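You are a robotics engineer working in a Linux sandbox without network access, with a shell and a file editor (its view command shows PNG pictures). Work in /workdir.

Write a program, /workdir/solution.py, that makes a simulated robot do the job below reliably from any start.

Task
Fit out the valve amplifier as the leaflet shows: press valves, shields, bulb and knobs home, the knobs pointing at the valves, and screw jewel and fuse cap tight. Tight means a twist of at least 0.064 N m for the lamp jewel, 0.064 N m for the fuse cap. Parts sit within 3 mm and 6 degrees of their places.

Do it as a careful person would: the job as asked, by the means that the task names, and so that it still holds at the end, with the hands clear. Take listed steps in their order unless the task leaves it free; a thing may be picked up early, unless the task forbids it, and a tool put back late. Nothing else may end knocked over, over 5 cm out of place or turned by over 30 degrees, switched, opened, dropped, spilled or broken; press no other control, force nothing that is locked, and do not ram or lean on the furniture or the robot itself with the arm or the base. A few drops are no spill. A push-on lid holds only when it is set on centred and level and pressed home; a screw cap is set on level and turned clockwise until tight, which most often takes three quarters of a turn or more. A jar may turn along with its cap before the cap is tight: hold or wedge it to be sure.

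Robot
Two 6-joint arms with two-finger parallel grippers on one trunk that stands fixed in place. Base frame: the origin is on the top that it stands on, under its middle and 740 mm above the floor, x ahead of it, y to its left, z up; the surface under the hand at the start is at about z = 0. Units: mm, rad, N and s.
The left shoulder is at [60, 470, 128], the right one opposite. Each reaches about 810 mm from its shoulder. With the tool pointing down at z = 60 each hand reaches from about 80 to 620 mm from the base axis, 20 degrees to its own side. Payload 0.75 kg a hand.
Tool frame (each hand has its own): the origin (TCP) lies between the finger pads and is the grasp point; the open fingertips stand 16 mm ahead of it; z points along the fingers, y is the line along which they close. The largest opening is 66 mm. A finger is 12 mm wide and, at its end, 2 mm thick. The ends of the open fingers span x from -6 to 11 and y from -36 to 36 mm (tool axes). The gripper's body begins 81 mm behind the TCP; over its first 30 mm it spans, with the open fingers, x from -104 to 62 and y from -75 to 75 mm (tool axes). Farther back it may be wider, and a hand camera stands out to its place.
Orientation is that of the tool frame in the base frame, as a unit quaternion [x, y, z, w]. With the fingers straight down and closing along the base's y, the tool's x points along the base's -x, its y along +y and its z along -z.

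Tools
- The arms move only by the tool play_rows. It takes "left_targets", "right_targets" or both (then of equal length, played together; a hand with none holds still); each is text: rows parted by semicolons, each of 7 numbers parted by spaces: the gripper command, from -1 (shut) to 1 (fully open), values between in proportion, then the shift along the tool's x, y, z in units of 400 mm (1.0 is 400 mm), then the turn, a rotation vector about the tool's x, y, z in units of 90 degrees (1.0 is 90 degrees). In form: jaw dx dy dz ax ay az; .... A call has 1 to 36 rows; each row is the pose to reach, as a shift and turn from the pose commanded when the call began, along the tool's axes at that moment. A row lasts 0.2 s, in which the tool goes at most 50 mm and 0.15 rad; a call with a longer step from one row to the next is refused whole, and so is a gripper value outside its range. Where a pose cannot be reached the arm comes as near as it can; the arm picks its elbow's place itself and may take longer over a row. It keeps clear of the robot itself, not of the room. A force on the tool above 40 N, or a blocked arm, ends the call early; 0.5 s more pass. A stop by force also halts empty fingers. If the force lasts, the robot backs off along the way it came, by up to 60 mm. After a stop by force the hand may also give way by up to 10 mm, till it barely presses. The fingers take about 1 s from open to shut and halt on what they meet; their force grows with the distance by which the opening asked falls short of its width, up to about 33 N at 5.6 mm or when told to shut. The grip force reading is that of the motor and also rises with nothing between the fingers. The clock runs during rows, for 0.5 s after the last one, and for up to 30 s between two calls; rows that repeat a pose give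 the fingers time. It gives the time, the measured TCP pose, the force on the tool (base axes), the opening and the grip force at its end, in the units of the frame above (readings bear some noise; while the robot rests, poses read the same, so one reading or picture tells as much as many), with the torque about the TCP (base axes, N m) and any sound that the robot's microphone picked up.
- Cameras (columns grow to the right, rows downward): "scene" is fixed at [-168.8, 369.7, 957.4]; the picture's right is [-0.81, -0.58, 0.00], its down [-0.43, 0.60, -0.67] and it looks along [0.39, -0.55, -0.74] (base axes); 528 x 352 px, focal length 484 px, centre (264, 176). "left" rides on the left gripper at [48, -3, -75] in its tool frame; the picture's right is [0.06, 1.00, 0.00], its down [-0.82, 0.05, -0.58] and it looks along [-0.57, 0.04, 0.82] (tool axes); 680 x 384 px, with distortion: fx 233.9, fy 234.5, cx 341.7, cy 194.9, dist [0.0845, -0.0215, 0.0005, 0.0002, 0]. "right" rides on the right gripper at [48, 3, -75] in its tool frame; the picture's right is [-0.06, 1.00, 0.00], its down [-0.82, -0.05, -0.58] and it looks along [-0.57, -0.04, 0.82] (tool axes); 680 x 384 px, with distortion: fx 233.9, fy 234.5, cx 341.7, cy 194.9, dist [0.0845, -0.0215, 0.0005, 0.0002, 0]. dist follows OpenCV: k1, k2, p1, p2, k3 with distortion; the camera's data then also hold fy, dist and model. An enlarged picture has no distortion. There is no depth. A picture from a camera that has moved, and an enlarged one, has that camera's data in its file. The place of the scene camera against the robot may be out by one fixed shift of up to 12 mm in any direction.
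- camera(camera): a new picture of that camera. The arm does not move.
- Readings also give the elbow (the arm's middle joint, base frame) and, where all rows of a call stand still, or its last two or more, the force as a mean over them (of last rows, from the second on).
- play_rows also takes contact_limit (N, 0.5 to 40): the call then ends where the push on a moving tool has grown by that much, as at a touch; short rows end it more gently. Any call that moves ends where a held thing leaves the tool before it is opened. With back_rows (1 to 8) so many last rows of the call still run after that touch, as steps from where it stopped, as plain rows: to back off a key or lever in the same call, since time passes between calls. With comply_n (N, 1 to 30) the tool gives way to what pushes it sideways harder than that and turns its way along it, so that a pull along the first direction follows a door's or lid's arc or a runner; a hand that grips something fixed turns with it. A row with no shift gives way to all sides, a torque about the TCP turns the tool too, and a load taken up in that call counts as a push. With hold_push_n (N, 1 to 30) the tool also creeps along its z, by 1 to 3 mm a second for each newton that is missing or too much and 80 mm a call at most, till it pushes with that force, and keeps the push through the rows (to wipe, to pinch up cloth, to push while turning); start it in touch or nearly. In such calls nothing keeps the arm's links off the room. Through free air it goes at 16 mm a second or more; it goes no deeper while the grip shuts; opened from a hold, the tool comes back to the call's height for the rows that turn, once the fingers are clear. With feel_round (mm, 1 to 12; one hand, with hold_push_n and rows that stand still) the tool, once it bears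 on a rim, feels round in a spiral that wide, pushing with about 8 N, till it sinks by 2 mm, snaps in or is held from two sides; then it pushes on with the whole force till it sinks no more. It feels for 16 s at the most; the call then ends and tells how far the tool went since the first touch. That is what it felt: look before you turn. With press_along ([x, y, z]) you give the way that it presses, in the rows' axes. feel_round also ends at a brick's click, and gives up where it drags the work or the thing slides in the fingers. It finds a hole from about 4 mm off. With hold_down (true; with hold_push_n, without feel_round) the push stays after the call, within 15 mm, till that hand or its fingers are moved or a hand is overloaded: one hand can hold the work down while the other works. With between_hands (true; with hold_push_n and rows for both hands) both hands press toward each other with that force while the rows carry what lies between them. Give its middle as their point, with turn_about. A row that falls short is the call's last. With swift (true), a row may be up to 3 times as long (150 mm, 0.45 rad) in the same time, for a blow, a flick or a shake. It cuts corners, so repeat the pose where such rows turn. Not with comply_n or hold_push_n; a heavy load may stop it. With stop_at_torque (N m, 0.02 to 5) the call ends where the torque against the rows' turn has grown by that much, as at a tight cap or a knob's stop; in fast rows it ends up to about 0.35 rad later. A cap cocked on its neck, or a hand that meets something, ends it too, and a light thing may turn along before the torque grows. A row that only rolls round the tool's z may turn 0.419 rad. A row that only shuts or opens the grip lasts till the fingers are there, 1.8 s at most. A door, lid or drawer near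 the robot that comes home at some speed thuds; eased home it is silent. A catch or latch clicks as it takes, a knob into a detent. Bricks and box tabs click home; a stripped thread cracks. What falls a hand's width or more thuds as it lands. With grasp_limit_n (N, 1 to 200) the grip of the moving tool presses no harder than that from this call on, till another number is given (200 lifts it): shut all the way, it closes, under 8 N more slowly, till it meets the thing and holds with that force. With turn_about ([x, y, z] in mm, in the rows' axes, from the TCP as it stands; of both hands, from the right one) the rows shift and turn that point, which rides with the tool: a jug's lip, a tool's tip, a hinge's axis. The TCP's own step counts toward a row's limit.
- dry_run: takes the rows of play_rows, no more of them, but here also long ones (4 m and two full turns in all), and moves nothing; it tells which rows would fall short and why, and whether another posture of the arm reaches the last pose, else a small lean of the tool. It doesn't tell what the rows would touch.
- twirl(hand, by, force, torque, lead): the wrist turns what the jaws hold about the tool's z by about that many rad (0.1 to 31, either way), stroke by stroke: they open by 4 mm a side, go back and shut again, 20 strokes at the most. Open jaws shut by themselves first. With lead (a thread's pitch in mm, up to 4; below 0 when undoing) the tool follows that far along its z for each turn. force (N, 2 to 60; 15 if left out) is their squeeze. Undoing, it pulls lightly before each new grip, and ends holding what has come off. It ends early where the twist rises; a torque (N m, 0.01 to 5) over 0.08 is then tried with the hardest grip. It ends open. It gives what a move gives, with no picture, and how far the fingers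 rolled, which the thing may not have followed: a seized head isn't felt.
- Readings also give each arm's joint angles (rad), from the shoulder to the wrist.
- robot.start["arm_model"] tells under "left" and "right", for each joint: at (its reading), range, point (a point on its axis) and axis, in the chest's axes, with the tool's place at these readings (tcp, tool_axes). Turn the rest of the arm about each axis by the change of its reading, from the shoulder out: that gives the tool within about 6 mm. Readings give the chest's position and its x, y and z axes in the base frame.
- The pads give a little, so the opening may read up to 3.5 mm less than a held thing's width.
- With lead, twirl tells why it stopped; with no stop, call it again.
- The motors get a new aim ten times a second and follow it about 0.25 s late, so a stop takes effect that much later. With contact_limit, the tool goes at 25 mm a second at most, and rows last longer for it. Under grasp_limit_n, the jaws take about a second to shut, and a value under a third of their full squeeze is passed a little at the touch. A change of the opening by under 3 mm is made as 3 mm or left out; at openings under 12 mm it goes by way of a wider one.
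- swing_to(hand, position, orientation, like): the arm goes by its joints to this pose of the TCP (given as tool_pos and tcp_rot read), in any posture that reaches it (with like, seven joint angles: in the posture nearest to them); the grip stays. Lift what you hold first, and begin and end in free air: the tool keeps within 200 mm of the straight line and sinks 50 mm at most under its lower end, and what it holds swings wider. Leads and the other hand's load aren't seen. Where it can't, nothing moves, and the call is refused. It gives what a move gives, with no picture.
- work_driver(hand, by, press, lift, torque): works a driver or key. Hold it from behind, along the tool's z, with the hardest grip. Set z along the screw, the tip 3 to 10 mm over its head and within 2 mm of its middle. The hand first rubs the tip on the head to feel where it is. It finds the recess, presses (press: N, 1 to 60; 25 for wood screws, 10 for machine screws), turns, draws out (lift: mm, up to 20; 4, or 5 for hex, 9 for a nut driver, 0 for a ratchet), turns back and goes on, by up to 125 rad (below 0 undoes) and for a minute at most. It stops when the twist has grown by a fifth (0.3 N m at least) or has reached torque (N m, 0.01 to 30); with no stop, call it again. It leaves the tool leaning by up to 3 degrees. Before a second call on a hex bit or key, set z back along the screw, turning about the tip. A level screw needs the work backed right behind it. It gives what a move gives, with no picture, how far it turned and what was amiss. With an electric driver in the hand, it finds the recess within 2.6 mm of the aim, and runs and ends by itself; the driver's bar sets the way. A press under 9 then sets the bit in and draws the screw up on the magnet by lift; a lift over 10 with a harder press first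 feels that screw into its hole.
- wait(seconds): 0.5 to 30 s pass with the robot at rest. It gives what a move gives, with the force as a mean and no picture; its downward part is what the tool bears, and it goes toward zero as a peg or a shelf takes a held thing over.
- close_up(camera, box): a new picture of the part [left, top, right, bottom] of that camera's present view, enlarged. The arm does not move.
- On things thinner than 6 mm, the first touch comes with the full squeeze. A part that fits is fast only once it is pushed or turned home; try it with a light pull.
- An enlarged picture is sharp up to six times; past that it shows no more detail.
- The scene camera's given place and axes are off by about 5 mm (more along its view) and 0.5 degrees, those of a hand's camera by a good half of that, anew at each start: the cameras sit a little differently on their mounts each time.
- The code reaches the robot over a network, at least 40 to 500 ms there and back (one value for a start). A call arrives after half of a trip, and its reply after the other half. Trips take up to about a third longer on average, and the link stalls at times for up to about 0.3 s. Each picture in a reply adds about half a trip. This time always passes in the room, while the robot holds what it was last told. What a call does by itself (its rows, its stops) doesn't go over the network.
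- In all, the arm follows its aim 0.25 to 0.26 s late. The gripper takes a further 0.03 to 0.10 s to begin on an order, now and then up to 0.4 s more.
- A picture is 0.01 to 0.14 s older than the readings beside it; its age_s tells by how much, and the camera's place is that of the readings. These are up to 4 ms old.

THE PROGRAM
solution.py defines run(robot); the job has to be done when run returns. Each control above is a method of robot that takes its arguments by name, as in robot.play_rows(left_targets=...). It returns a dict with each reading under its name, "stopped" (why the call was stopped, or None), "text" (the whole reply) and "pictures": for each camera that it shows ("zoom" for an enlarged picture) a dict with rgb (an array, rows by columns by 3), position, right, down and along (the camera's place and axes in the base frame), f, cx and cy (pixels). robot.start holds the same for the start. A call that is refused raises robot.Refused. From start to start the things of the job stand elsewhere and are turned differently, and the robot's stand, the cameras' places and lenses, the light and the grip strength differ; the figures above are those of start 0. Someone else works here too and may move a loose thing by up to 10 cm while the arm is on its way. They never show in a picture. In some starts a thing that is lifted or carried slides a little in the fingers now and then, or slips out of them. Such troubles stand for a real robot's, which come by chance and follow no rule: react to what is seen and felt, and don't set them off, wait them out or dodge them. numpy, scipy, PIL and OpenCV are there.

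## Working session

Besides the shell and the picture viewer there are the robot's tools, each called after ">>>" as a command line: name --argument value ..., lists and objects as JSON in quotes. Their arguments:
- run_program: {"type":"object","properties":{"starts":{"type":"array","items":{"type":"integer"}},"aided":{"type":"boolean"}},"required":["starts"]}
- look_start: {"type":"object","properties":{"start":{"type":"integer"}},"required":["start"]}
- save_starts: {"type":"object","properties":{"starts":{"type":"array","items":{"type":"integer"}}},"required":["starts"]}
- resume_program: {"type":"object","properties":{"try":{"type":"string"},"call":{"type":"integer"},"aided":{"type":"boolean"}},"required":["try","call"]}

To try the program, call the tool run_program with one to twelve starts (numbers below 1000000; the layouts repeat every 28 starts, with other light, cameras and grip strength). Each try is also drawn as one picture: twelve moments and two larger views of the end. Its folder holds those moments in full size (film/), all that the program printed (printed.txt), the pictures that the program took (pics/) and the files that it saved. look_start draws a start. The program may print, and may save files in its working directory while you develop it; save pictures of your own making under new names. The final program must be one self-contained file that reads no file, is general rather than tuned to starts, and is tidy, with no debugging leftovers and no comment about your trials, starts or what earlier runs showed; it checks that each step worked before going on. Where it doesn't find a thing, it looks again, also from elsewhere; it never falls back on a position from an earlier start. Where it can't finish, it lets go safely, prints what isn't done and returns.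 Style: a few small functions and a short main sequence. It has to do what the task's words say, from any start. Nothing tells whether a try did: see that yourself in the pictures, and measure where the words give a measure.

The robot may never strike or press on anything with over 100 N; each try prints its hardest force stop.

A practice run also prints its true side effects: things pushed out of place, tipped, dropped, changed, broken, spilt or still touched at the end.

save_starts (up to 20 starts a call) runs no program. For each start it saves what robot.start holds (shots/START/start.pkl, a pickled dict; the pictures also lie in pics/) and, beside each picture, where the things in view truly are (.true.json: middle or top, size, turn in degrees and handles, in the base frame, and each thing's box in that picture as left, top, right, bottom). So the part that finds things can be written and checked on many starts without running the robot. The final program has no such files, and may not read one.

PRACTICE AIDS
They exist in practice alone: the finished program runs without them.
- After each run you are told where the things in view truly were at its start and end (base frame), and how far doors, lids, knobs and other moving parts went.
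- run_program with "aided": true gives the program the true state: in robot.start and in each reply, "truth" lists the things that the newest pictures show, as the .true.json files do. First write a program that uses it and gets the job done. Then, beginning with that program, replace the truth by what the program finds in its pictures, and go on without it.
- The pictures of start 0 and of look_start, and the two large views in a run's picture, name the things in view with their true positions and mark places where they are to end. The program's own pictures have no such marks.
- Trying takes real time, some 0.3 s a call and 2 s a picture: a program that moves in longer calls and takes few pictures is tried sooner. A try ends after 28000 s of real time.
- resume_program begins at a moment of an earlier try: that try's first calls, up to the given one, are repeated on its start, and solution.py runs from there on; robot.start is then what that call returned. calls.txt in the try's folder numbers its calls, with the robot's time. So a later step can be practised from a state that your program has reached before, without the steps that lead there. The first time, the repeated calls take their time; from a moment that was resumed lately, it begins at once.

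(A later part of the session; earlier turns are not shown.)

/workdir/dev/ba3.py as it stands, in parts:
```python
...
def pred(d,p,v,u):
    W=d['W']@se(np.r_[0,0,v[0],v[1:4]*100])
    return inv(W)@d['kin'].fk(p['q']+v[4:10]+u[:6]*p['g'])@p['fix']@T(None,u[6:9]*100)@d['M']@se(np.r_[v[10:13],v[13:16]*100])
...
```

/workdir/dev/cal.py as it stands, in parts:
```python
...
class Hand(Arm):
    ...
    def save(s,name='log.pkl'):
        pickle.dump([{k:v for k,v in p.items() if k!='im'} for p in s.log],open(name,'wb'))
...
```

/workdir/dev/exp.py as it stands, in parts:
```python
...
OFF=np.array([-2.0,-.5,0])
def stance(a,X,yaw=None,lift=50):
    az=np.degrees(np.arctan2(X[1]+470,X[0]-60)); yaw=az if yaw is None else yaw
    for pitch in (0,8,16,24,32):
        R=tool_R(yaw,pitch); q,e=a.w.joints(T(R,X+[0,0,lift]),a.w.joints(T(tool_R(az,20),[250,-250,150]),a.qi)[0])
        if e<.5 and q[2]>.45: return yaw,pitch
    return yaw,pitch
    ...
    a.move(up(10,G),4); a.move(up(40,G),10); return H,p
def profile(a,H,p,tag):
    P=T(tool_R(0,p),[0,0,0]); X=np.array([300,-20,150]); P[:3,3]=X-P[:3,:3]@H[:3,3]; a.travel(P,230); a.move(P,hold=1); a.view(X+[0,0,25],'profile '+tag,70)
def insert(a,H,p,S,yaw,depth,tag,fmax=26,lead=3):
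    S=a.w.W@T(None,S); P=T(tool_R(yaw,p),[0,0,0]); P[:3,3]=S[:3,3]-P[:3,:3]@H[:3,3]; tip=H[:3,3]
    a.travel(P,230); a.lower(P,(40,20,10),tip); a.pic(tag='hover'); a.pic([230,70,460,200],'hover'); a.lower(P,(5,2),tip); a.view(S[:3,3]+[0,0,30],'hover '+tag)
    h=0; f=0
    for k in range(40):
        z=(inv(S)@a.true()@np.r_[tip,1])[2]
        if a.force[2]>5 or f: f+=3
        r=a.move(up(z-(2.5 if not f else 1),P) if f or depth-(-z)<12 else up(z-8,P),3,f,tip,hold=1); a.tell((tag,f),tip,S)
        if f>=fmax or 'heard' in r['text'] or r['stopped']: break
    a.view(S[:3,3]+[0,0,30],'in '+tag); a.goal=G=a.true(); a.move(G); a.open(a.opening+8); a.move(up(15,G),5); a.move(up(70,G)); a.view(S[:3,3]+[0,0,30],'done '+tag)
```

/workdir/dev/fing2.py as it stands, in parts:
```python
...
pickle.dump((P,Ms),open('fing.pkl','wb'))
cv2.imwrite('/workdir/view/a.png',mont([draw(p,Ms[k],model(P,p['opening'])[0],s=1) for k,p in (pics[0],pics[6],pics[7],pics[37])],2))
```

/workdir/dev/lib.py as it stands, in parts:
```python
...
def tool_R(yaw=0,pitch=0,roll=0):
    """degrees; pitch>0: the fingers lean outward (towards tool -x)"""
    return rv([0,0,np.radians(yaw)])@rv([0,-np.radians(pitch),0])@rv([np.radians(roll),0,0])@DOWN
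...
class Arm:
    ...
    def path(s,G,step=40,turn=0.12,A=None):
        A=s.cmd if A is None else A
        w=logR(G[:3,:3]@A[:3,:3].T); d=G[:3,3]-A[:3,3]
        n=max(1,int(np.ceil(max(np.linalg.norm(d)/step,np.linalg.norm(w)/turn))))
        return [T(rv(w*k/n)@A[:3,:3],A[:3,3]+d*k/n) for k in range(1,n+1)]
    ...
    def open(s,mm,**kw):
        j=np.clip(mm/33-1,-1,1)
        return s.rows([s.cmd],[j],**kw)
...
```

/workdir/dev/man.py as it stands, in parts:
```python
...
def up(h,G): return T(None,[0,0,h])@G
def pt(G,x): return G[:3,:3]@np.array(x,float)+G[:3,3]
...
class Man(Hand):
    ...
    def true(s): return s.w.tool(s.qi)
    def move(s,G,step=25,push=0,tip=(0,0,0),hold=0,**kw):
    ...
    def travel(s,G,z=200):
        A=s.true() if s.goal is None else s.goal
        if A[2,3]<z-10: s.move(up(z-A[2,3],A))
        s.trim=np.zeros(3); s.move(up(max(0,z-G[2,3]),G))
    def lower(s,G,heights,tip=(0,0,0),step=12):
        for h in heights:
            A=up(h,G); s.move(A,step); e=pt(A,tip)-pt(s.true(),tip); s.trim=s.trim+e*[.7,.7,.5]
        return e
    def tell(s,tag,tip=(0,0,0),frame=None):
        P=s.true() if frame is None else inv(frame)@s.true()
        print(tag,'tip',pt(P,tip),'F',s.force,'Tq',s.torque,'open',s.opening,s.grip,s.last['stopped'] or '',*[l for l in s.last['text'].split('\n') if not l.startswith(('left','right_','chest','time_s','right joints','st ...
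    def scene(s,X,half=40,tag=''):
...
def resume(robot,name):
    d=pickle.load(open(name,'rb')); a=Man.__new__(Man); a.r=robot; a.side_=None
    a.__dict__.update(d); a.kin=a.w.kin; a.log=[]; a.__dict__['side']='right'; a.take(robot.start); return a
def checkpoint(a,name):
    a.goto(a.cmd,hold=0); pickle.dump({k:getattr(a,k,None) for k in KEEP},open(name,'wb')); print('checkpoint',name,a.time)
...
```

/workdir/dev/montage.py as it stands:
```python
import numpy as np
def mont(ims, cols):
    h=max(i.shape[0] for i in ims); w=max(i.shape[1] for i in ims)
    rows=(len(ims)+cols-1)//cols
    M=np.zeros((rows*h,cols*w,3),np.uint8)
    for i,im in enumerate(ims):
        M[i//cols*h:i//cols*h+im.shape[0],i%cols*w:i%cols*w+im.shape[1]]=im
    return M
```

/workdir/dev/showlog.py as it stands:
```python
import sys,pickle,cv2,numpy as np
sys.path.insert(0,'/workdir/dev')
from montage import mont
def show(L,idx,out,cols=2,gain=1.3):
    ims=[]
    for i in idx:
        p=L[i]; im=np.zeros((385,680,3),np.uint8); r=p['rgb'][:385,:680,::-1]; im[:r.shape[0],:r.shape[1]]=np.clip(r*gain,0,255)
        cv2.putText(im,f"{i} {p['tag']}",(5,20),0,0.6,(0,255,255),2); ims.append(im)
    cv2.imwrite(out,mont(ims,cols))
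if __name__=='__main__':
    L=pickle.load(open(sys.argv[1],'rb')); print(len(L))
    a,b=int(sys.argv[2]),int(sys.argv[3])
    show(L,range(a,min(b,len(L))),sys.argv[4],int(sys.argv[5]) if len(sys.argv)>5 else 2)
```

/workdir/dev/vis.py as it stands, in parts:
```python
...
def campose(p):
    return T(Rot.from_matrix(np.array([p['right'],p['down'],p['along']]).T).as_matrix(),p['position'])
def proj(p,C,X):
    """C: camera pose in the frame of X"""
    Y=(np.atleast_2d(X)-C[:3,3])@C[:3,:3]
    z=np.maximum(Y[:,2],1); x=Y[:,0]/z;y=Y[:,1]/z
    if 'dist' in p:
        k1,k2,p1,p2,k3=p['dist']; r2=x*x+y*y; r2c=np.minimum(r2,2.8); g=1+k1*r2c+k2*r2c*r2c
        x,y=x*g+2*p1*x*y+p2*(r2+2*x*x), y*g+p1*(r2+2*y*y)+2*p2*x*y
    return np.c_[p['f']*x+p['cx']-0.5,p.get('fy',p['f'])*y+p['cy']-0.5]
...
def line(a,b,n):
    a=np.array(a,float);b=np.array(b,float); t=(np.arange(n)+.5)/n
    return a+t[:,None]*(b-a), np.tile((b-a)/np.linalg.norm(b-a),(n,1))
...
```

>>> resume_program --try "011_start0" --call 24

```text
start 0: the program crashed; ended at 44 s after 15 calls; force stops 0; side effects: amp small2 is still touched; picture: runs/012_start0/film.png
truly, at the start (base frame, mm): glass fuse middle [365.0, -450.0, 24.0], turned -72.0 degrees; small valve middle [212.0, -6.0, 43.0], turned -86.0 degrees; valve shield middle [277.0, -535.0, 40.0], turned -72.0 degrees; small valve middle [297.0, 0.0, 43.0], turned -86.0 degrees; valve shield middle [353.0, -511.0, 40.0], turned -72.0 degrees; small valve middle [382.0, 6.0, 43.0], turned -86.0 degrees; valve shield middle [429.0, -486.0, 40.0], turned -72.0 degrees; power valve middle [209.0, 48.0, 49.0], turned -86.0 degrees; power valve middle [293.0, 54.0, 49.0], turned -86.0 degrees; rectifier valve middle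 [378.0, 60.0, 57.0], turned -86.0 degrees; pilot bulb middle [251.0, -487.0, 21.0], turned -72.0 degrees; lamp jewel middle [308.0, -469.0, 20.0], turned -72.0 degrees; fuse cap middle [422.0, -431.0, 17.0], turned -72.0 degrees; pointer knob middle [166.0, -122.0, 8.0], turned -55.0 degrees; pointer knob middle [279.0, -182.0, 8.0], turned -154.0 degrees; pointer knob middle [184.0, -200.0, 8.0], turned -115.0 degrees
truly, at the end (base frame, mm): small valve middle [213.0, -6.0, 43.0], turned -86.0 degrees; valve shield middle [277.0, -535.0, 40.0], turned -72.0 degrees; small valve middle [298.0, 0.0, 43.0], turned -86.0 degrees; small valve middle [384.0, 6.0, 79.0], turned -86.0 degrees; valve shield middle [429.0, -486.0, 40.0], turned -72.0 degrees; power valve middle [209.0, 48.0, 49.0], turned -86.0 degrees; power valve middle [294.0, 54.0, 49.0], turned -86.0 degrees; rectifier valve middle [379.0, 60.0, 57.0], turned -84.0 degrees; pointer knob middle [166.0, -122.0, 8.0], turned -55.0 degrees; pointer knob middle [279.0, -182.0, 8.0], turned -154.0 degrees; pointer knob middle [184.0, -200.0, 8.0], turned -115.0 degrees; pointer knob middle [244.0, -266.0, 8.0], turned -53.0 degrees; pointer knob middle [161.0, -278.0, 8.0], turned -96.0 degrees; valve block middle [295.0, 28.0, 10.0], turned -86.0 degrees; clamp spool middle [359.0, 135.0, 9.0], turned -90.0 degrees; clamp spool middle [427.0, 135.0, 9.0], turned -90.0 degrees
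UNREACHABLE [379.08 -15.08 200.  ] 14.213551405190097
UNREACHABLE [381.67   7.99 200.  ] 31.369522402355372
UNREACHABLE [381.67   7.99 188.43] 26.867736519768844
UNREACHABLE [381.67   7.99 176.86] 22.354511221016892
UNREACHABLE [381.67   7.99 165.29] 18.02123384080141
UNREACHABLE [381.67   7.99 153.71] 13.873118328690175
UNREACHABLE [381.67   7.99 142.14] 8.361242551158407
UNREACHABLE [381.67   7.99 130.57] 4.346314426281377
('shut', 56, 0) tip [382.24   6.8   43.95] F [-4.4 -7.2 -0.5] Tq [ 0.13 -0.05  0.02] open 19.2 32.7 
UNREACHABLE [382.24   6.8  132.63] 6.6539367356125485
UNREACHABLE [382.24   6.8  156.97] 18.010035480865866
UNREACHABLE [382.24   6.8  181.32] 27.07039954315478
UNREACHABLE [382.24   6.8  205.66] 36.910541325169206
UNREACHABLE [382.24   6.8  230.  ] 47.50052738766569
Traceback (most recent call last):
  File "solution.py", line 7, in run
    if y==126: profile(a,H,p,'small')
               ~~~~~~~^^^^^^^^^^^^^^^
  File "/workdir/dev/exp.py", line 15, in profile
    P=T(tool_R(0,p),[0,0,0]); X=np.array([300,-20,150]); P[:3,3]=X-P[:3,:3]@H[:3,3]; a.travel(P,230); a.move(P,hold=1); a.view(X+[0,0,25],'profile '+tag,70)
                                                                                     ~~~~~~~~^^^^^^^
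  File "/workdir/dev/man.py", line 34, in travel
    if A[2,3]<z-10: s.move(up(z-A[2,3],A))
                    ~~~~~~^^^^^^^^^^^^^^^^
  File "/workdir/dev/man.py", line 29, in move
    r=s.rows(rows[i:i+36],**kw)
  File "/workdir/dev/lib.py", line 60, in rows
    r=s.r.play_rows(**{s.side+'_targets':';'.join(txt)},**kw)
Refused: row 3 steps farther than a row can; nothing moved
```

```bash
cd /workdir; cat > solution.py <<'E'
import sys; sys.path.insert(0,'/workdir/dev')
from exp import *
def run(robot):
    a=resume(robot,'/workdir/runs/011_start0/cal.pkl')
    G=T(tool_R(-90,68),[250,150,260])
    robot.swing_to(hand='left',position=list(G[:3,3]),orientation=list(Rot.from_matrix(G[:3,:3]).as_quat()))
    a.open(30)
    for yaw in (0,45,90,135,180,-45):
        a.move(T(tool_R(yaw,0),[250,-120,170]),hold=1); p=a.pic([250,80,430,260],str(yaw),'left'); p['true']=a.true()
    a.save()
E
```

```text
(no output)
```

>>> resume_program --try "011_start0" --call 24

```text
start 0: the program ran to its end; ended at 49 s after 14 calls; force stops 0; side effects: none; picture: runs/013_start0/film.png
truly, at the start (base frame, mm): glass fuse middle [365.0, -450.0, 24.0], turned -72.0 degrees; small valve middle [212.0, -6.0, 43.0], turned -86.0 degrees; valve shield middle [277.0, -535.0, 40.0], turned -72.0 degrees; small valve middle [297.0, 0.0, 43.0], turned -86.0 degrees; valve shield middle [353.0, -511.0, 40.0], turned -72.0 degrees; small valve middle [382.0, 6.0, 43.0], turned -86.0 degrees; valve shield middle [429.0, -486.0, 40.0], turned -72.0 degrees; power valve middle [209.0, 48.0, 49.0], turned -86.0 degrees; power valve middle [293.0, 54.0, 49.0], turned -86.0 degrees; rectifier valve middle [378.0, 60.0, 57.0], turned -86.0 degrees; pilot bulb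 middle [251.0, -487.0, 21.0], turned -72.0 degrees; lamp jewel middle [308.0, -469.0, 20.0], turned -72.0 degrees; fuse cap middle [422.0, -431.0, 17.0], turned -72.0 degrees; pointer knob middle [166.0, -122.0, 8.0], turned -55.0 degrees; pointer knob middle [279.0, -182.0, 8.0], turned -154.0 degrees; pointer knob middle [184.0, -200.0, 8.0], turned -115.0 degrees
truly, at the end (base frame, mm): small valve middle [212.0, -6.0, 43.0], turned -86.0 degrees; valve shield middle [277.0, -535.0, 40.0], turned -72.0 degrees; small valve middle [297.0, 0.0, 43.0], turned -86.0 degrees; valve shield middle [353.0, -511.0, 40.0], turned -72.0 degrees; small valve middle [382.0, 6.0, 43.0], turned -86.0 degrees; valve shield middle [429.0, -486.0, 40.0], turned -72.0 degrees; power valve middle [209.0, 48.0, 49.0], turned -86.0 degrees; power valve middle [293.0, 54.0, 49.0], turned -86.0 degrees; rectifier valve middle [378.0, 60.0, 57.0], turned -86.0 degrees; lamp jewel middle [308.0, -469.0, 20.0], turned -72.0 degrees; fuse cap middle [422.0, -431.0, 17.0], turned -72.0 degrees; pointer knob middle [166.0, -122.0, 8.0], turned -55.0 degrees; pointer knob middle [279.0, -182.0, 8.0], turned -154.0 degrees; pointer knob middle [184.0, -200.0, 8.0], turned -115.0 degrees; pointer knob middle [244.0, -266.0, 8.0], turned -53.0 degrees; pointer knob middle [161.0, -278.0, 8.0], turned -96.0 degrees
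UNREACHABLE [ 250. -120.  170.] 18.955588472974902
UNREACHABLE [ 250. -120.  170.] 38.583239457667766
UNREACHABLE [ 250. -120.  170.] 58.20938994854932
UNREACHABLE [ 250. -120.  170.] 77.83401422438776
UNREACHABLE [ 250. -120.  170.] 97.45710122950992
UNREACHABLE [ 250. -120.  170.] 117.07865466688021
UNREACHABLE [ 250. -120.  170.] 136.69869295019478
UNREACHABLE [ 250. -120.  170.] 156.31724901591812
UNREACHABLE [ 250. -120.  170.] 175.9343699974828
UNREACHABLE [ 250. -120.  170.] 195.55011676512848
UNREACHABLE [ 250. -120.  170.] 215.16456333605785
UNREACHABLE [ 250. -120.  170.] 234.77779616076228
UNREACHABLE [ 250. -120.  170.] 254.38991329257465
UNREACHABLE [ 250. -120.  170.] 274.0010234491839
```

```bash
cd /workdir; python - <<'E'
import sys; sys.path.insert(0,'dev')
from exp import *
from montage import mont
L=pickle.load(open('runs/013_start0/log.pkl','rb')); ims=[]
for p in L:
    C=campose(p); Tt=p['true']; s=2.0
    # plane through the tool axis facing the camera
    d=Tt[:3,3]-C[:3,3]; d[2]=0; d/=np.linalg.norm(d); u=np.cross(d,[0,0,1])
    U,Z=np.meshgrid(np.arange(-130,130,1/s),np.arange(210,-30,-1/s))
    X=Tt[:3,3]+U.reshape(-1,1)*u+Z.reshape(-1,1)*[0,0,1]
    uv=proj(p,C,X).astype(np.float32).reshape(*U.shape,2)
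    im=np.clip(cv2.remap(p['rgb'],uv[...,0],uv[...,1],cv2.INTER_CUBIC)[:,:,::-1]**0.6*11,0,255).astype(np.uint8).copy()
    for k in range(-120,121,20): cv2.line(im,(int((k+130)*s),0),(int((k+130)*s),999),(0,255,0) if k==0 else (255,150,0),1)
    for k in range(0,201,20): cv2.line(im,(0,int((210-k)*s)),(999,int((210-k)*s)),(0,255,0) if k%100==0 else (255,150,0),1)
    cv2.putText(im,p['tag'],(5,20),0,.7,(0,0,255),2); ims.append(im); print(C[:3,3],p['rgb'].shape)
cv2.imwrite('view/a.png',mont(ims,3))
E
```

```text
[247.9 238.8 235.5] (385, 680, 3)
[248.  238.7 236.3] (385, 680, 3)
[248.  238.6 236.8] (385, 680, 3)
[248.  238.5 237.2] (385, 680, 3)
[248.  238.2 237.3] (385, 680, 3)
[247.7 238.2 238.2] (385, 680, 3)
```

View /workdir/view/a.png

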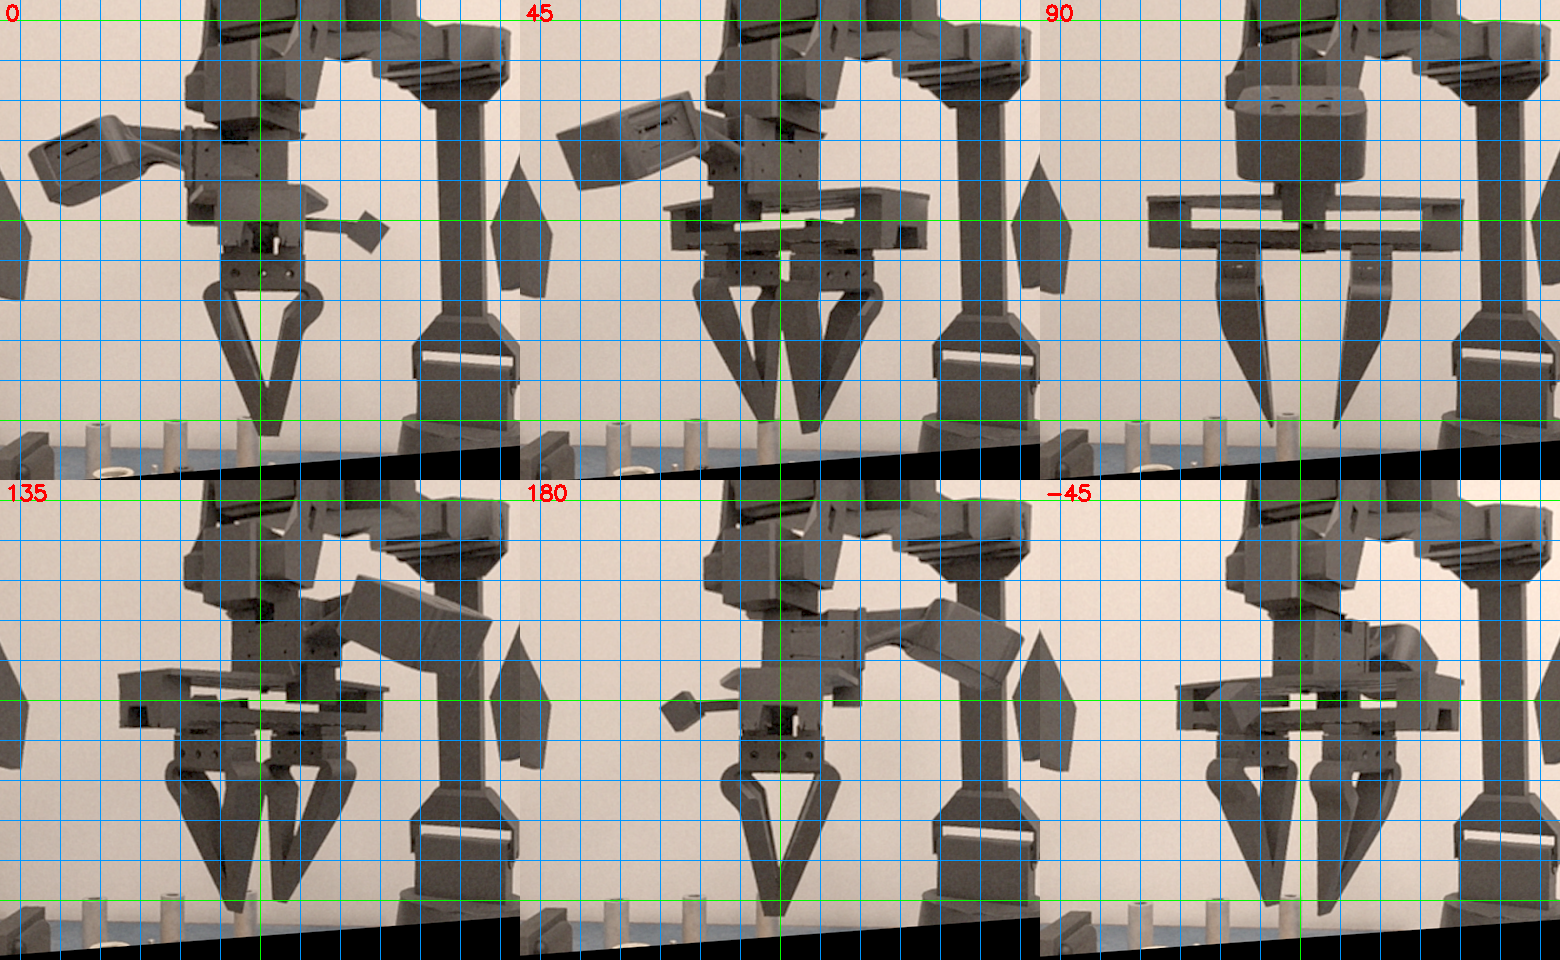

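```bash
cd /workdir; python - <<'E'
import re
s=open('dev/exp.py').read()
a=s.index('def stance'); b=s.index('def profile')
s=s[:a]+'''def reach(G):
    return np.linalg.norm(G[:3,3]-200*G[:3,2]-[60,-470,128])
def stance(a,X,yaw=None,lift=110):
    az=np.degrees(np.arctan2(X[1]+470,X[0]-60)); yaw=az if yaw is None else yaw
    for pitch in (0,10,20,30,40):
        if reach(T(tool_R(yaw,pitch),X+[0,0,lift]))<585: break
    return yaw,pitch
def pick(a,X,tips,width,yaw=None,pitch=None,lim=200):
    X=np.array(X,float)+OFF; y,p=stance(a,X+[0,0,tips+16],yaw); p=p if pitch is None else pitch
    G=T(tool_R(y,p),X+[0,0,tips])@T(None,[-3,0,-16] if p==0 else [-3,0,-12]); a.open(min(66,width+18)); a.trim=np.zeros(3); a.move(up(max(110,175-G[2,3]),G)); a.lower(G,(70,50)); a.pic(tag='above'); a.lower(G,(25,12,0)); a.pic(tag='at')
    a.open(0,grasp_limit_n=lim); a.tell(('shut',round(y),p)); a.pic(tag='shut'); H=inv(a.true())@T(None,X); a.goal=G=a.true(); a.trim=np.zeros(3)
    a.move(up(10,G),4); a.move(up(30,G),10); a.move(up(max(110,175-G[2,3]),G)); return H,p
'''+s[b:]
s=s.replace("X=np.array([300,-20,150]); P[:3,3]=X-P[:3,:3]@H[:3,3]; a.travel(P,230); a.move(P,hold=1)","X=np.array([300,-80,160]); P[:3,3]=X-P[:3,:3]@H[:3,3]; a.move(P,hold=1)")
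s=s.replace("a.travel(P,230); a.lower(P,(40,20,10),tip)","a.move(up(170-S[2,3],P)); a.lower(P,(40,20,10),tip)")
s=s.replace("a.move(up(70,G)); a.view","a.move(up(max(70,200-G[2,3]),G)); a.view")
open('dev/exp.py','w').write(s)
E
cat > solution.py <<'E'
import sys; sys.path.insert(0,'/workdir/dev')
from exp import *
def run(robot):
    a=resume(robot,'/workdir/runs/011_start0/cal.pkl'); a.move(up(80,a.true()))
    for X,y in (([382,6,13],126),([297,0,13],80),([212,-6,13],34)):
        H,p=pick(a,X,20,21)
        if y==126: profile(a,H,p,'small')
        insert(a,H,p,[0,y,9.4],60,9,'small')
    checkpoint(a,'small.pkl')
    H,p=pick(a,[277,-535,8],40,25); profile(a,H,p,'shield'); insert(a,H,p,[0,126,61],60,60,'shield')
    a.save()
E
```

```text
(no output)
```

>>> resume_program --try "011_start0" --call 24

```text
start 0: the program ran to its end; ended at 194 s after 164 calls; force stops 0; side effects: none; picture: runs/014_start0/film.png
truly, at the start (base frame, mm): glass fuse middle [365.0, -450.0, 24.0], turned -72.0 degrees; small valve middle [212.0, -6.0, 43.0], turned -86.0 degrees; valve shield middle [277.0, -535.0, 40.0], turned -72.0 degrees; small valve middle [297.0, 0.0, 43.0], turned -86.0 degrees; valve shield middle [353.0, -511.0, 40.0], turned -72.0 degrees; small valve middle [382.0, 6.0, 43.0], turned -86.0 degrees; valve shield middle [429.0, -486.0, 40.0], turned -72.0 degrees; power valve middle [209.0, 48.0, 49.0], turned -86.0 degrees; power valve middle [293.0, 54.0, 49.0], turned -86.0 degrees; rectifier valve middle [378.0, 60.0, 57.0], turned -86.0 degrees; pilot bulb middle [251.0, -487.0, 21.0], turned -72.0 degrees; lamp jewel middle [308.0, -469.0, 20.0], turned -72.0 degrees; fuse cap middle [422.0, -431.0, 17.0],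 turned -72.0 degrees; pointer knob middle [166.0, -122.0, 8.0], turned -55.0 degrees; pointer knob middle [279.0, -182.0, 8.0], turned -154.0 degrees; pointer knob middle [184.0, -200.0, 8.0], turned -115.0 degrees
truly, at the end (base frame, mm): glass fuse middle [365.0, -450.0, 24.0], turned -72.0 degrees; small valve middle [378.0, -176.0, 82.0], turned -97.0 degrees; valve shield middle [378.0, -84.0, 83.0], turned 6.0 degrees; small valve middle [378.0, -130.0, 82.0], turned -89.0 degrees; valve shield middle [353.0, -511.0, 40.0], turned -72.0 degrees; small valve middle [378.0, -84.0, 82.0], turned -96.0 degrees; valve shield middle [429.0, -486.0, 40.0], turned -72.0 degrees; power valve middle [209.0, 48.0, 49.0], turned -86.0 degrees; power valve middle [293.0, 54.0, 49.0], turned -86.0 degrees; rectifier valve middle [378.0, 60.0, 57.0], turned -86.0 degrees; lamp jewel middle [308.0, -469.0, 20.0], turned -72.0 degrees; fuse cap middle [422.0, -431.0, 17.0], turned -72.0 degrees; pointer knob middle [166.0, -122.0, 8.0], turned -55.0 degrees; pointer knob middle [279.0, -182.0, 8.0], turned -154.0 degrees; pointer knob middle [184.0, -200.0, 8.0], turned -115.0 degrees; pointer knob middle [244.0, -266.0, 8.0], turned -53.0 degrees
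6 0.4 2.5] Tq [-0.09  0.12  0.02] open 19.2 33.1 
('small', 0) tip [-0.    0.59 -0.99] F [1.6 1.6 3.7] Tq [-0.05  0.13  0.02] open 19.2 32.8 
('small', 0) tip [ 0.09  0.19 -1.79] F [1.5 0.5 5. ] Tq [-0.09  0.15  0.02] open 19.2 33.3 
('small', 0) tip [ 0.09  0.19 -2.09] F [0.8 0.6 5.7] Tq [-0.1   0.16 -0.04] open 19.2 33.2 
('small', 3) tip [ 0.09  0.29 -1.39] F [-0.8 -1.8 -0.7] Tq [ 0.07 -0.14  0.05] open 19.2 32.9 
('small', 6) tip [ 0.05  0.45 -1.5 ] F [ 0.2 -0.2 -0.4] Tq [ 0.03 -0.11 -0.01] open 19.2 33.1 
('small', 9) tip [ 0.15  0.36 -1.5 ] F [1.5 0.8 0.3] Tq [ 0.02 -0.07 -0.01] open 19.2 32.8 
('small', 12) tip [ 0.05  0.36 -1.5 ] F [-0.1  0.   1.2] Tq [ 0.1  -0.08 -0.04] open 19.2 33.1 
('small', 15) tip [ 0.05  0.36 -1.6 ] F [-0.1 -0.5  3.7] Tq [ 0.14 -0.16  0.  ] open 19.2 32.8 
('small', 18) tip [-0.01  0.33 -1.99] F [2.7 2.2 6.8] Tq [-0.03  0.03  0.02] open 19.2 32.9 
('small', 21) tip [ 0.07  0.33 -3.57] F [ 2.5  2.9 12.9] Tq [-0.14  0.01  0.02] open 19.2 32.9 
('small', 24) tip [ 0.19  0.45 -9.24] F [ 4.4  3.2 26.5] Tq [-0.16  0.17 -0.01] open 19.2 32.9  heard: snap
checkpoint small.pkl 144.8
('shut', -17, 0) tip [ 277.63 -536.08   63.  ] F [ 1.4 -0.5  7.6] Tq [0.03 0.35 0.01] open 23.4 32.9 
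('shield', 0) tip [-0.27 -0.23 -5.63] F [5.9 6.9 1.3] Tq [-0.11  0.15 -0.02] open 23.4 33.0 
('shield', 0) tip [ -0.22   0.04 -16.25] F [6.3 8.4 2. ] Tq [-0.1   0.11  0.01] open 23.4 32.8 
('shield', 0) tip [  0.26   0.05 -26.64] F [ 0.9 -0.2  1.6] Tq [-0.05  0.09  0.01] open 23.4 32.8 
('shield', 0) tip [  0.26  -0.03 -36.04] F [0.4 1.  2.1] Tq [-0.06  0.14  0.05] open 23.4 33.2 
('shield', 0) tip [  0.46   0.09 -45.24] F [0.2 1.  2.6] Tq [-0.08  0.12 -0.01] open 23.4 33.0 
('shield', 0) tip [  0.76   0.41 -54.26] F [2.  2.5 2.4] Tq [-0.03  0.07  0.02] open 23.4 32.7 
('shield', 0) tip [  0.76   0.21 -57.36] F [2.6 1.4 3.5] Tq [-0.03  0.08  0.  ] open 23.4 32.7 
('shield', 0) tip [  0.87   0.72 -59.86] F [2.8 2.3 7.1] Tq [-0.09  0.11  0.  ] open 23.4 32.7 
('shield', 3) tip [  0.87   0.72 -59.96] F [-0.4 -0.6  8. ] Tq [-0.01 -0.02  0.01] open 23.4 33.0 
('shield', 6) tip [  0.87   0.72 -60.06] F [-0.3 -1.3 12.7] Tq [-0.07 -0.06  0.01] open 23.4 32.9 
('shield', 9) tip [  0.85   0.91 -60.18] F [ 2.4  2.8 18.6] Tq [-0.2   0.03  0.01] open 23.4 33.0 
('shield', 12) tip [  0.85   0.91 -60.28] F [ 0.6 -0.3 18.4] Tq [0.   0.   0.01] open 23.4 32.8 
('shield', 15) tip [  1.15   0.87 -61.29] F [ 1.8  1.7 19.8] Tq [-0.07 -0.05  0.03] open 23.4 33.4  heard: snap
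```

```bash
cd /workdir; head -32 runs/014_start0/printed.txt | cut -c1-130; python - <<'E'
import sys; sys.path.insert(0,'dev')
from showlog import *
L=pickle.load(open('runs/014_start0/log.pkl','rb')); print([(i,p['tag']) for i,p in enumerate(L)])
n=len(L)
show(L,[3,4,5,n-9,n-7,n-6,n-5,n-4,n-1],'view/a.png',3)
im=cv2.imread('view/a.png'); cv2.imwrite('view/a.png',cv2.resize(im,None,fx=.8,fy=.8,interpolation=cv2.INTER_AREA))
E
grep " 144.8 s" runs/014_start0/calls.txt; tail -1 runs/014_start0/calls.txt
```

```text
('shut', 56, 10) tip [380.28   5.77  44.31] F [-0.1 -0.9  4. ] Tq [-0.1   0.01  0.03] open 19.2 32.7 
('small', 0) tip [ 0.73  0.46 -0.31] F [0.6 1.1 3.1] Tq [-0.08  0.07 -0.02] open 19.2 32.8 
('small', 0) tip [ 0.83  0.56 -1.51] F [1.  1.  4.7] Tq [-0.12  0.09  0.02] open 19.2 33.0 
('small', 0) tip [ 0.69  0.79 -1.92] F [1.5 2.1 6. ] Tq [-0.1   0.08 -0.04] open 19.2 32.8 
('small', 3) tip [ 0.84  0.46 -1.41] F [1.  1.2 0.8] Tq [-0.06  0.03  0.03] open 19.2 33.4 
('small', 6) tip [ 0.84  0.56 -1.31] F [3.5 3.2 0.8] Tq [-0.09  0.05 -0.02] open 19.2 32.7 
('small', 9) tip [ 0.87  0.55 -1.22] F [1.8 2.4 0.8] Tq [ 0.01 -0.11 -0.01] open 19.2 32.3 
('small', 12) tip [ 0.8   0.49 -1.22] F [0.4 2.3 0.3] Tq [ 0.13 -0.08 -0.01] open 19.2 33.0 
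('small', 15) tip [ 0.8   0.49 -1.32] F [3.5 3.4 4.2] Tq [ 0.01 -0.01 -0.02] open 19.2 33.2 
('small', 18) tip [ 0.64  0.36 -1.41] F [3.4 2.7 5.5] Tq [ 0.09 -0.14 -0.01] open 19.2 33.1 
('small', 21) tip [ 0.74  0.57 -2.41] F [ 3.4  3.  10.4] Tq [0.05 0.02 0.01] open 19.2 33.2 
('small', 24) tip [ 0.54  0.58 -8.58] F [ 6.1  8.6 20.5] Tq [-0.12  0.06  0.03] open 19.2 33.0  heard: snap
('shut', 63, 0) tip [296.16   1.59  48.07] F [-0.7  1.7  5.3] Tq [-0.15 -0.01  0.01] open 19.2 33.5 
('small', 0) tip [ 0.47  0.6  -0.56] F [1.3 1.1 2.5] Tq [-0.08  0.1  -0.01] open 19.2 33.1 
('small', 0) tip [ 0.59  0.5  -2.38] F [1.5 1.3 5.7] Tq [-0.12  0.14  0.02] open 19.2 32.6 
('small', 3) tip [ 0.55  0.44 -2.99] F [ 1.6  0.5 10.6] Tq [-0.15  0.16 -0.02] open 19.2 33.1 
('small', 6) tip [ 0.61  0.38 -4.4 ] F [ 1.5  1.8 10.5] Tq [-0.03 -0.04 -0.02] open 19.2 33.6 
('small', 9) tip [ 0.65  0.34 -4.99] F [ 0.5  1.2 15. ] Tq [-0.07 -0.03 -0.03] open 19.2 33.2 
('small', 12) tip [ 0.49  0.69 -8.49] F [ 4.2  5.7 15.9] Tq [-0.1   0.09 -0.02] open 19.2 32.8  heard: snap
('shut', 72, 0) tip [211.25  -4.56  47.43] F [-0.1 -0.4  4.6] Tq [-0.16 -0.01  0.02] open 19.2 32.5 
('small', 0) tip [-0.22  0.42  0.33] F [0.6 0.4 2.5] Tq [-0.09  0.12  0.02] open 19.2 33.1 
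('small', 0) tip [-0.    0.59 -0.99] F [1.6 1.6 3.7] Tq [-0.05  0.13  0.02] open 19.2 32.8 
('small', 0) tip [ 0.09  0.19 -1.79] F [1.5 0.5 5. ] Tq [-0.09  0.15  0.02] open 19.2 33.3 
('small', 0) tip [ 0.09  0.19 -2.09] F [0.8 0.6 5.7] Tq [-0.1   0.16 -0.04] open 19.2 33.2 
('small', 3) tip [ 0.09  0.29 -1.39] F [-0.8 -1.8 -0.7] Tq [ 0.07 -0.14  0.05] open 19.2 32.9 
('small', 6) tip [ 0.05  0.45 -1.5 ] F [ 0.2 -0.2 -0.4] Tq [ 0.03 -0.11 -0.01] open 19.2 33.1 
('small', 9) tip [ 0.15  0.36 -1.5 ] F [1.5 0.8 0.3] Tq [ 0.02 -0.07 -0.01] open 19.2 32.8 
('small', 12) tip [ 0.05  0.36 -1.5 ] F [-0.1  0.   1.2] Tq [ 0.1  -0.08 -0.04] open 19.2 33.1 
('small', 15) tip [ 0.05  0.36 -1.6 ] F [-0.1 -0.5  3.7] Tq [ 0.14 -0.16  0.  ] open 19.2 32.8 
('small', 18) tip [-0.01  0.33 -1.99] F [2.7 2.2 6.8] Tq [-0.03  0.03  0.02] open 19.2 32.9 
('small', 21) tip [ 0.07  0.33 -3.57] F [ 2.5  2.9 12.9] Tq [-0.14  0.01  0.02] open 19.2 32.9 
('small', 24) tip [ 0.19  0.45 -9.24] F [ 4.4  3.2 26.5] Tq [-0.16  0.17 -0.01] open 19.2 32.9  heard: snap
[(0, 'above'), (1, 'at'), (2, 'shut'), (3, 'profile small'), (4, 'hover'), (5, 'hover'), (6, 'hover small'), (7, 'in small'), (8, 'done small'), (9, 'above'), (10, 'at'), (11, 'shut'), (12, 'hover'), (13, 'hover'), (14, 'hover small'), (15, 'in small'), (16, 'done small'), (17, 'above'), (18, 'at'), (19, 'shut'), (20, 'hover'), (21, 'hover'), (22, 'hover small'), (23, 'in small'), (24, 'done small'), (25, 'above'), (26, 'at'), (27, 'shut'), (28, 'profile shield'), (29, 'hover'), (30, 'hover'), (31, 'hover shield'), (32, 'in shield'), (33, 'done shield')]
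144 144.8 s play_rows
188 193.8 s close_up
```

View /workdir/view/a.png

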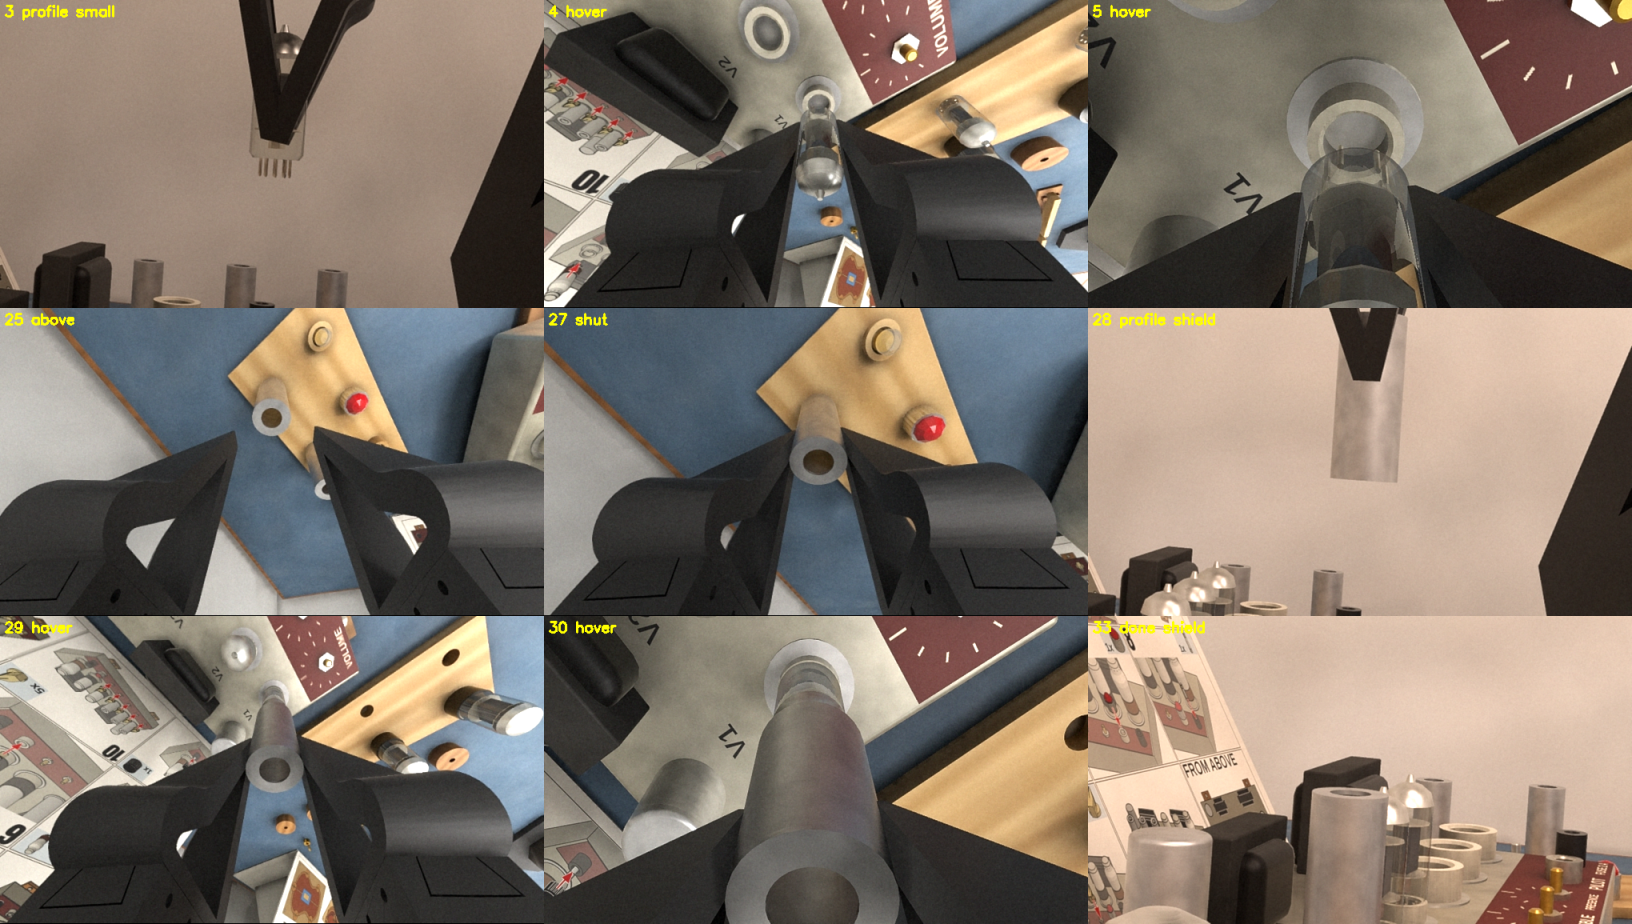

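```bash
cd /workdir; python - <<'E'
s=open('dev/exp.py').read()
s=s.replace("""        r=a.move(up(z-(2.5 if not f else 1),P) if f or depth-(-z)<12 else up(z-8,P),3,f,tip,hold=1); a.tell((tag,f),tip,S)""",
"""        h=min(h-.3,z-(1 if f else 2.5 if depth+z<12 else 8)) if k else 0
        r=a.move(up(h,P),3,f,tip,hold=1); a.tell((tag,f),tip,S)""")
s=s.replace("def insert(a,H,p,S,yaw,depth,tag,fmax=26,lead=3):","def insert(a,H,p,S,yaw,depth,tag,fmax=26,release=True):")
s=s.replace("    a.view(S[:3,3]+[0,0,30],'in '+tag);","    if not release: return P,S\n    a.view(S[:3,3]+[0,0,30],'in '+tag);")
open('dev/exp.py','w').write(s)
s=open('dev/man.py').read()
s=s.replace("""print(tag,'tip',pt(P,tip),'F',s.force,'Tq',s.torque,'open',s.opening,s.grip,""","""print(tag,pt(P,tip).round(1),'F',s.force.round(),'o',s.opening,""")
open('dev/man.py','w').write(s)
E
cat > solution.py <<'E'
import sys; sys.path.insert(0,'/workdir/dev')
from exp import *
def run(robot):
    a=resume(robot,'/workdir/runs/014_start0/small.pkl')
    for X,y in (([277,-535,8],126),([353,-511,8],80),([429,-486,8],34)):
        H,p=pick(a,X,43,25); insert(a,H,p,[0,y,61],60,60,'shield')
    H,p=pick(a,[293,54,6],45,32); profile(a,H,p,'power'); insert(a,H,p,[0,-18,15.4],70,14,'power')
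    H,p=pick(a,[209,48,6],45,32); insert(a,H,p,[0,-70,15.4],70,14,'power')
    H,p=pick(a,[378,60,6],58,37,pitch=40); profile(a,H,p,'rect'); insert(a,H,p,[0,-124,15.4],50,14,'rect')
    checkpoint(a,'big.pkl')
    H,p=pick(a,[251,-487,8],16,10); profile(a,H,p,'bulb'); insert(a,H,p,[-56.1,-91,11],0,10,'bulb',20)
    checkpoint(a,'bulb.pkl')
    a.save()
E
```

```text
(no output)
```

>>> resume_program --try "014_start0" --call 144

```text
start 0: the program ran to its end; ended at 445 s after 286 calls; force stops 0; side effects: none; picture: runs/015_start0/film.png
truly, at the start (base frame, mm): glass fuse middle [365.0, -450.0, 24.0], turned -72.0 degrees; small valve middle [212.0, -6.0, 43.0], turned -86.0 degrees; valve shield middle [277.0, -535.0, 40.0], turned -72.0 degrees; small valve middle [297.0, 0.0, 43.0], turned -86.0 degrees; valve shield middle [353.0, -511.0, 40.0], turned -72.0 degrees; small valve middle [382.0, 6.0, 43.0], turned -86.0 degrees; valve shield middle [429.0, -486.0, 40.0], turned -72.0 degrees; power valve middle [209.0, 48.0, 49.0], turned -86.0 degrees; power valve middle [293.0, 54.0, 49.0], turned -86.0 degrees; rectifier valve middle [378.0, 60.0, 57.0], turned -86.0 degrees; pilot bulb middle [251.0, -487.0, 21.0], turned -72.0 degrees; lamp jewel middle [308.0, -469.0, 20.0], turned -72.0 degrees; fuse cap middle [422.0, -431.0, 17.0], turned -72.0 degrees; pointer knob middle [166.0, -122.0, 8.0], turned -55.0 degrees; pointer knob middle [279.0, -182.0, 8.0], turned -154.0 degrees; pointer knob middle [184.0, -200.0, 8.0], turned -115.0 degrees
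truly, at the end (base frame, mm): glass fuse middle [366.0, -450.0, 24.0], turned -72.0 degrees; small valve middle [378.0, -176.0, 82.0], turned -97.0 degrees; valve shield middle [378.0, -84.0, 83.0], turned 6.0 degrees; small valve middle [378.0, -130.0, 82.0], turned -92.0 degrees; valve shield middle [378.0, -130.0, 83.0], turned 5.0 degrees; small valve middle [378.0, -84.0, 82.0], turned -82.0 degrees; valve shield middle [378.0, -176.0, 83.0], turned -9.0 degrees; power valve middle [378.0, -280.0, 94.0], turned -90.0 degrees; power valve middle [378.0, -228.0, 94.0], turned -83.0 degrees; rectifier valve middle [377.0, -334.0, 102.0], turned -95.0 degrees; pilot bulb middle [322.0, -301.0, 63.0], turned -65.0 degrees; lamp jewel middle [309.0, -468.0, 20.0], turned -72.0 degrees; fuse cap middle [423.0, -431.0, 17.0], turned -72.0 degrees; pointer knob middle [166.0, -122.0, 8.0], turned -55.0 degrees; pointer knob middle [279.0, -182.0, 8.0], turned -154.0 degrees; pointer knob middle [184.0, -200.0, 8.0], turned -115.0 degrees
. ] F [0. 1. 5.] o 24.3 
('shield', 3) [ -0.   -0.2 -57.1] F [3. 1. 3.] o 24.3 
('shield', 6) [  0.2  -0.1 -60.2] F [ 2.  2. 12.] o 24.3 
('shield', 9) [  0.1  -0.  -60.5] F [ 4.  2. 17.] o 24.3 
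('shield', 12) [  0.4   0.5 -61.4] F [ 4.  4. 18.] o 24.3  heard: snap
('shut', 66, 20) [290.5  51.6  62. ] F [-2. -2.  4.] o 27.6 
('power', 0) [ 0.1  0.5 -0. ] F [0. 0. 3.] o 27.6 
('power', 0) [ 0.4  0.6 -5.5] F [-2. -2.  9.] o 27.6 
('power', 3) [ 0.4  0.6 -6. ] F [ 0. -1. 10.] o 27.6 
('power', 6) [ 0.2  0.5 -6.6] F [-0. -1. 14.] o 27.6 
('power', 9) [ 0.2  0.4 -7.2] F [-3. -2. 16.] o 27.6 
('power', 12) [ 0.3  0.4 -7.6] F [-2. -1. 19.] o 27.6 
('power', 15) [ 0.3  0.6 -7.8] F [ 0.  0. 20.] o 27.6 
('power', 18) [  0.2   0.6 -12. ] F [ 2.  2. 20.] o 27.6  heard: snap
('shut', 74, 10) [207.1  47.3  60.5] F [-1. -3.  4.] o 27.6 
('power', 0) [-0.1  0.2  0.2] F [-0.  0.  3.] o 27.6 
('power', 0) [ 0.3  0.1 -5.6] F [-1. -1.  8.] o 27.6 
('power', 3) [ 0.2  0.1 -8.3] F [2. 1. 5.] o 27.6 
('power', 6) [ 0.1  0.2 -9.7] F [ 3.  1. 10.] o 27.6 
('power', 9) [  0.1   0.2 -10.2] F [ 2.  1. 13.] o 27.6 
('power', 12) [  0.4   0.3 -10.9] F [ 1.  1. 18.] o 27.6 
('power', 15) [  0.3   0.3 -11.2] F [ 1.  1. 20.] o 27.6 
('power', 18) [  0.    0.3 -12.5] F [ 6.  2. 15.] o 27.6 
('power', 21) [  0.2   0.3 -15.4] F [ 6.  3. 24.] o 27.6  heard: snap
('shut', 59, 40) [373.2  55.1  74. ] F [ 0. -0.  4.] o 35.4 
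('rect', 0) [0.1 0.6 0.2] F [ 1. -0.  2.] o 35.4 
('rect', 0) [ 1.2  1.4 -4.7] F [ 0. -1.  5.] o 35.4 
('rect', 3) [ 1.2  1.4 -5.9] F [-1.  0.  8.] o 35.4 
('rect', 6) [ 0.6  0.6 -8.4] F [ 2. -1.  7.] o 35.4 
('rect', 9) [ 0.5  0.5 -9.6] F [ 1. -0. 13.] o 35.4 
('rect', 12) [  0.5   0.5 -10.1] F [ 1.  0. 15.] o 35.4 
('rect', 15) [  0.2   0.1 -10.9] F [-1.  1. 16.] o 35.4 
('rect', 18) [ -0.5  -0.7 -12.3] F [ 1.  1. 14.] o 35.4 
('rect', 21) [ -0.9  -0.7 -15.1] F [ 4.  1. 22.] o 35.1  heard: snap
checkpoint big.pkl 402.9
('shut', -5, 0) [ 251.8 -487.6   39.3] F [-1. -0.  4.] o 8.7 
('bulb', 0) [-0.4 -0.3 -0.7] F [0. 0. 2.] o 8.7 
('bulb', 0) [ 0.5 -0.4 -2.9] F [2. 2. 2.] o 8.7 
('bulb', 0) [ 1.1  0.1 -5. ] F [1. 1. 2.] o 8.7 
('bulb', 0) [ 1.2  0.2 -7.4] F [1. 0. 2.] o 8.7 
('bulb', 0) [ 1.5  0.2 -9.4] F [1. 0. 1.] o 8.7 
('bulb', 0) [  1.3   0.  -11.5] F [1. 1. 3.] o 8.7 
('bulb', 0) [  1.5   0.1 -11.8] F [ 0. -1. 11.] o 8.7 
('bulb', 3) [  1.6   0.3 -12. ] F [ 0. -0. 13.] o 8.7 
('bulb', 6) [  1.8   0.6 -12.8] F [ 1. -1. 18.] o 8.7  heard: snap
checkpoint bulb.pkl 445.2
```

```bash
cd /workdir; cat > dev/sh.py <<'E'
import sys; sys.path.insert(0,'/workdir/dev')
from showlog import *
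def sh(run,pred,out='/workdir/view/a.png',cols=3,k=.8):
    L=pickle.load(open(f'/workdir/runs/{run}/log.pkl','rb'))
    idx=pred if isinstance(pred,(list,range)) else [i for i,p in enumerate(L) if pred(i,p['tag'])]
    show(L,[i%len(L) for i in idx],out,cols); im=cv2.imread(out); cv2.imwrite(out,cv2.resize(im,None,fx=k,fy=k,interpolation=cv2.INTER_AREA)); return L
E
python - <<'E'
import sys; sys.path.insert(0,'dev')
from sh import *
sh('015_start0',[27,28,29,44,45,46,-10+1,-8,-7,-6,-5,-4,-3,-2,-1])
E
grep " 445.2 s" runs/015_start0/calls.txt;grep " 402.9 s" runs/015_start0/calls.txt
```

```text
430 445.2 s play_rows
389 402.9 s play_rows
```

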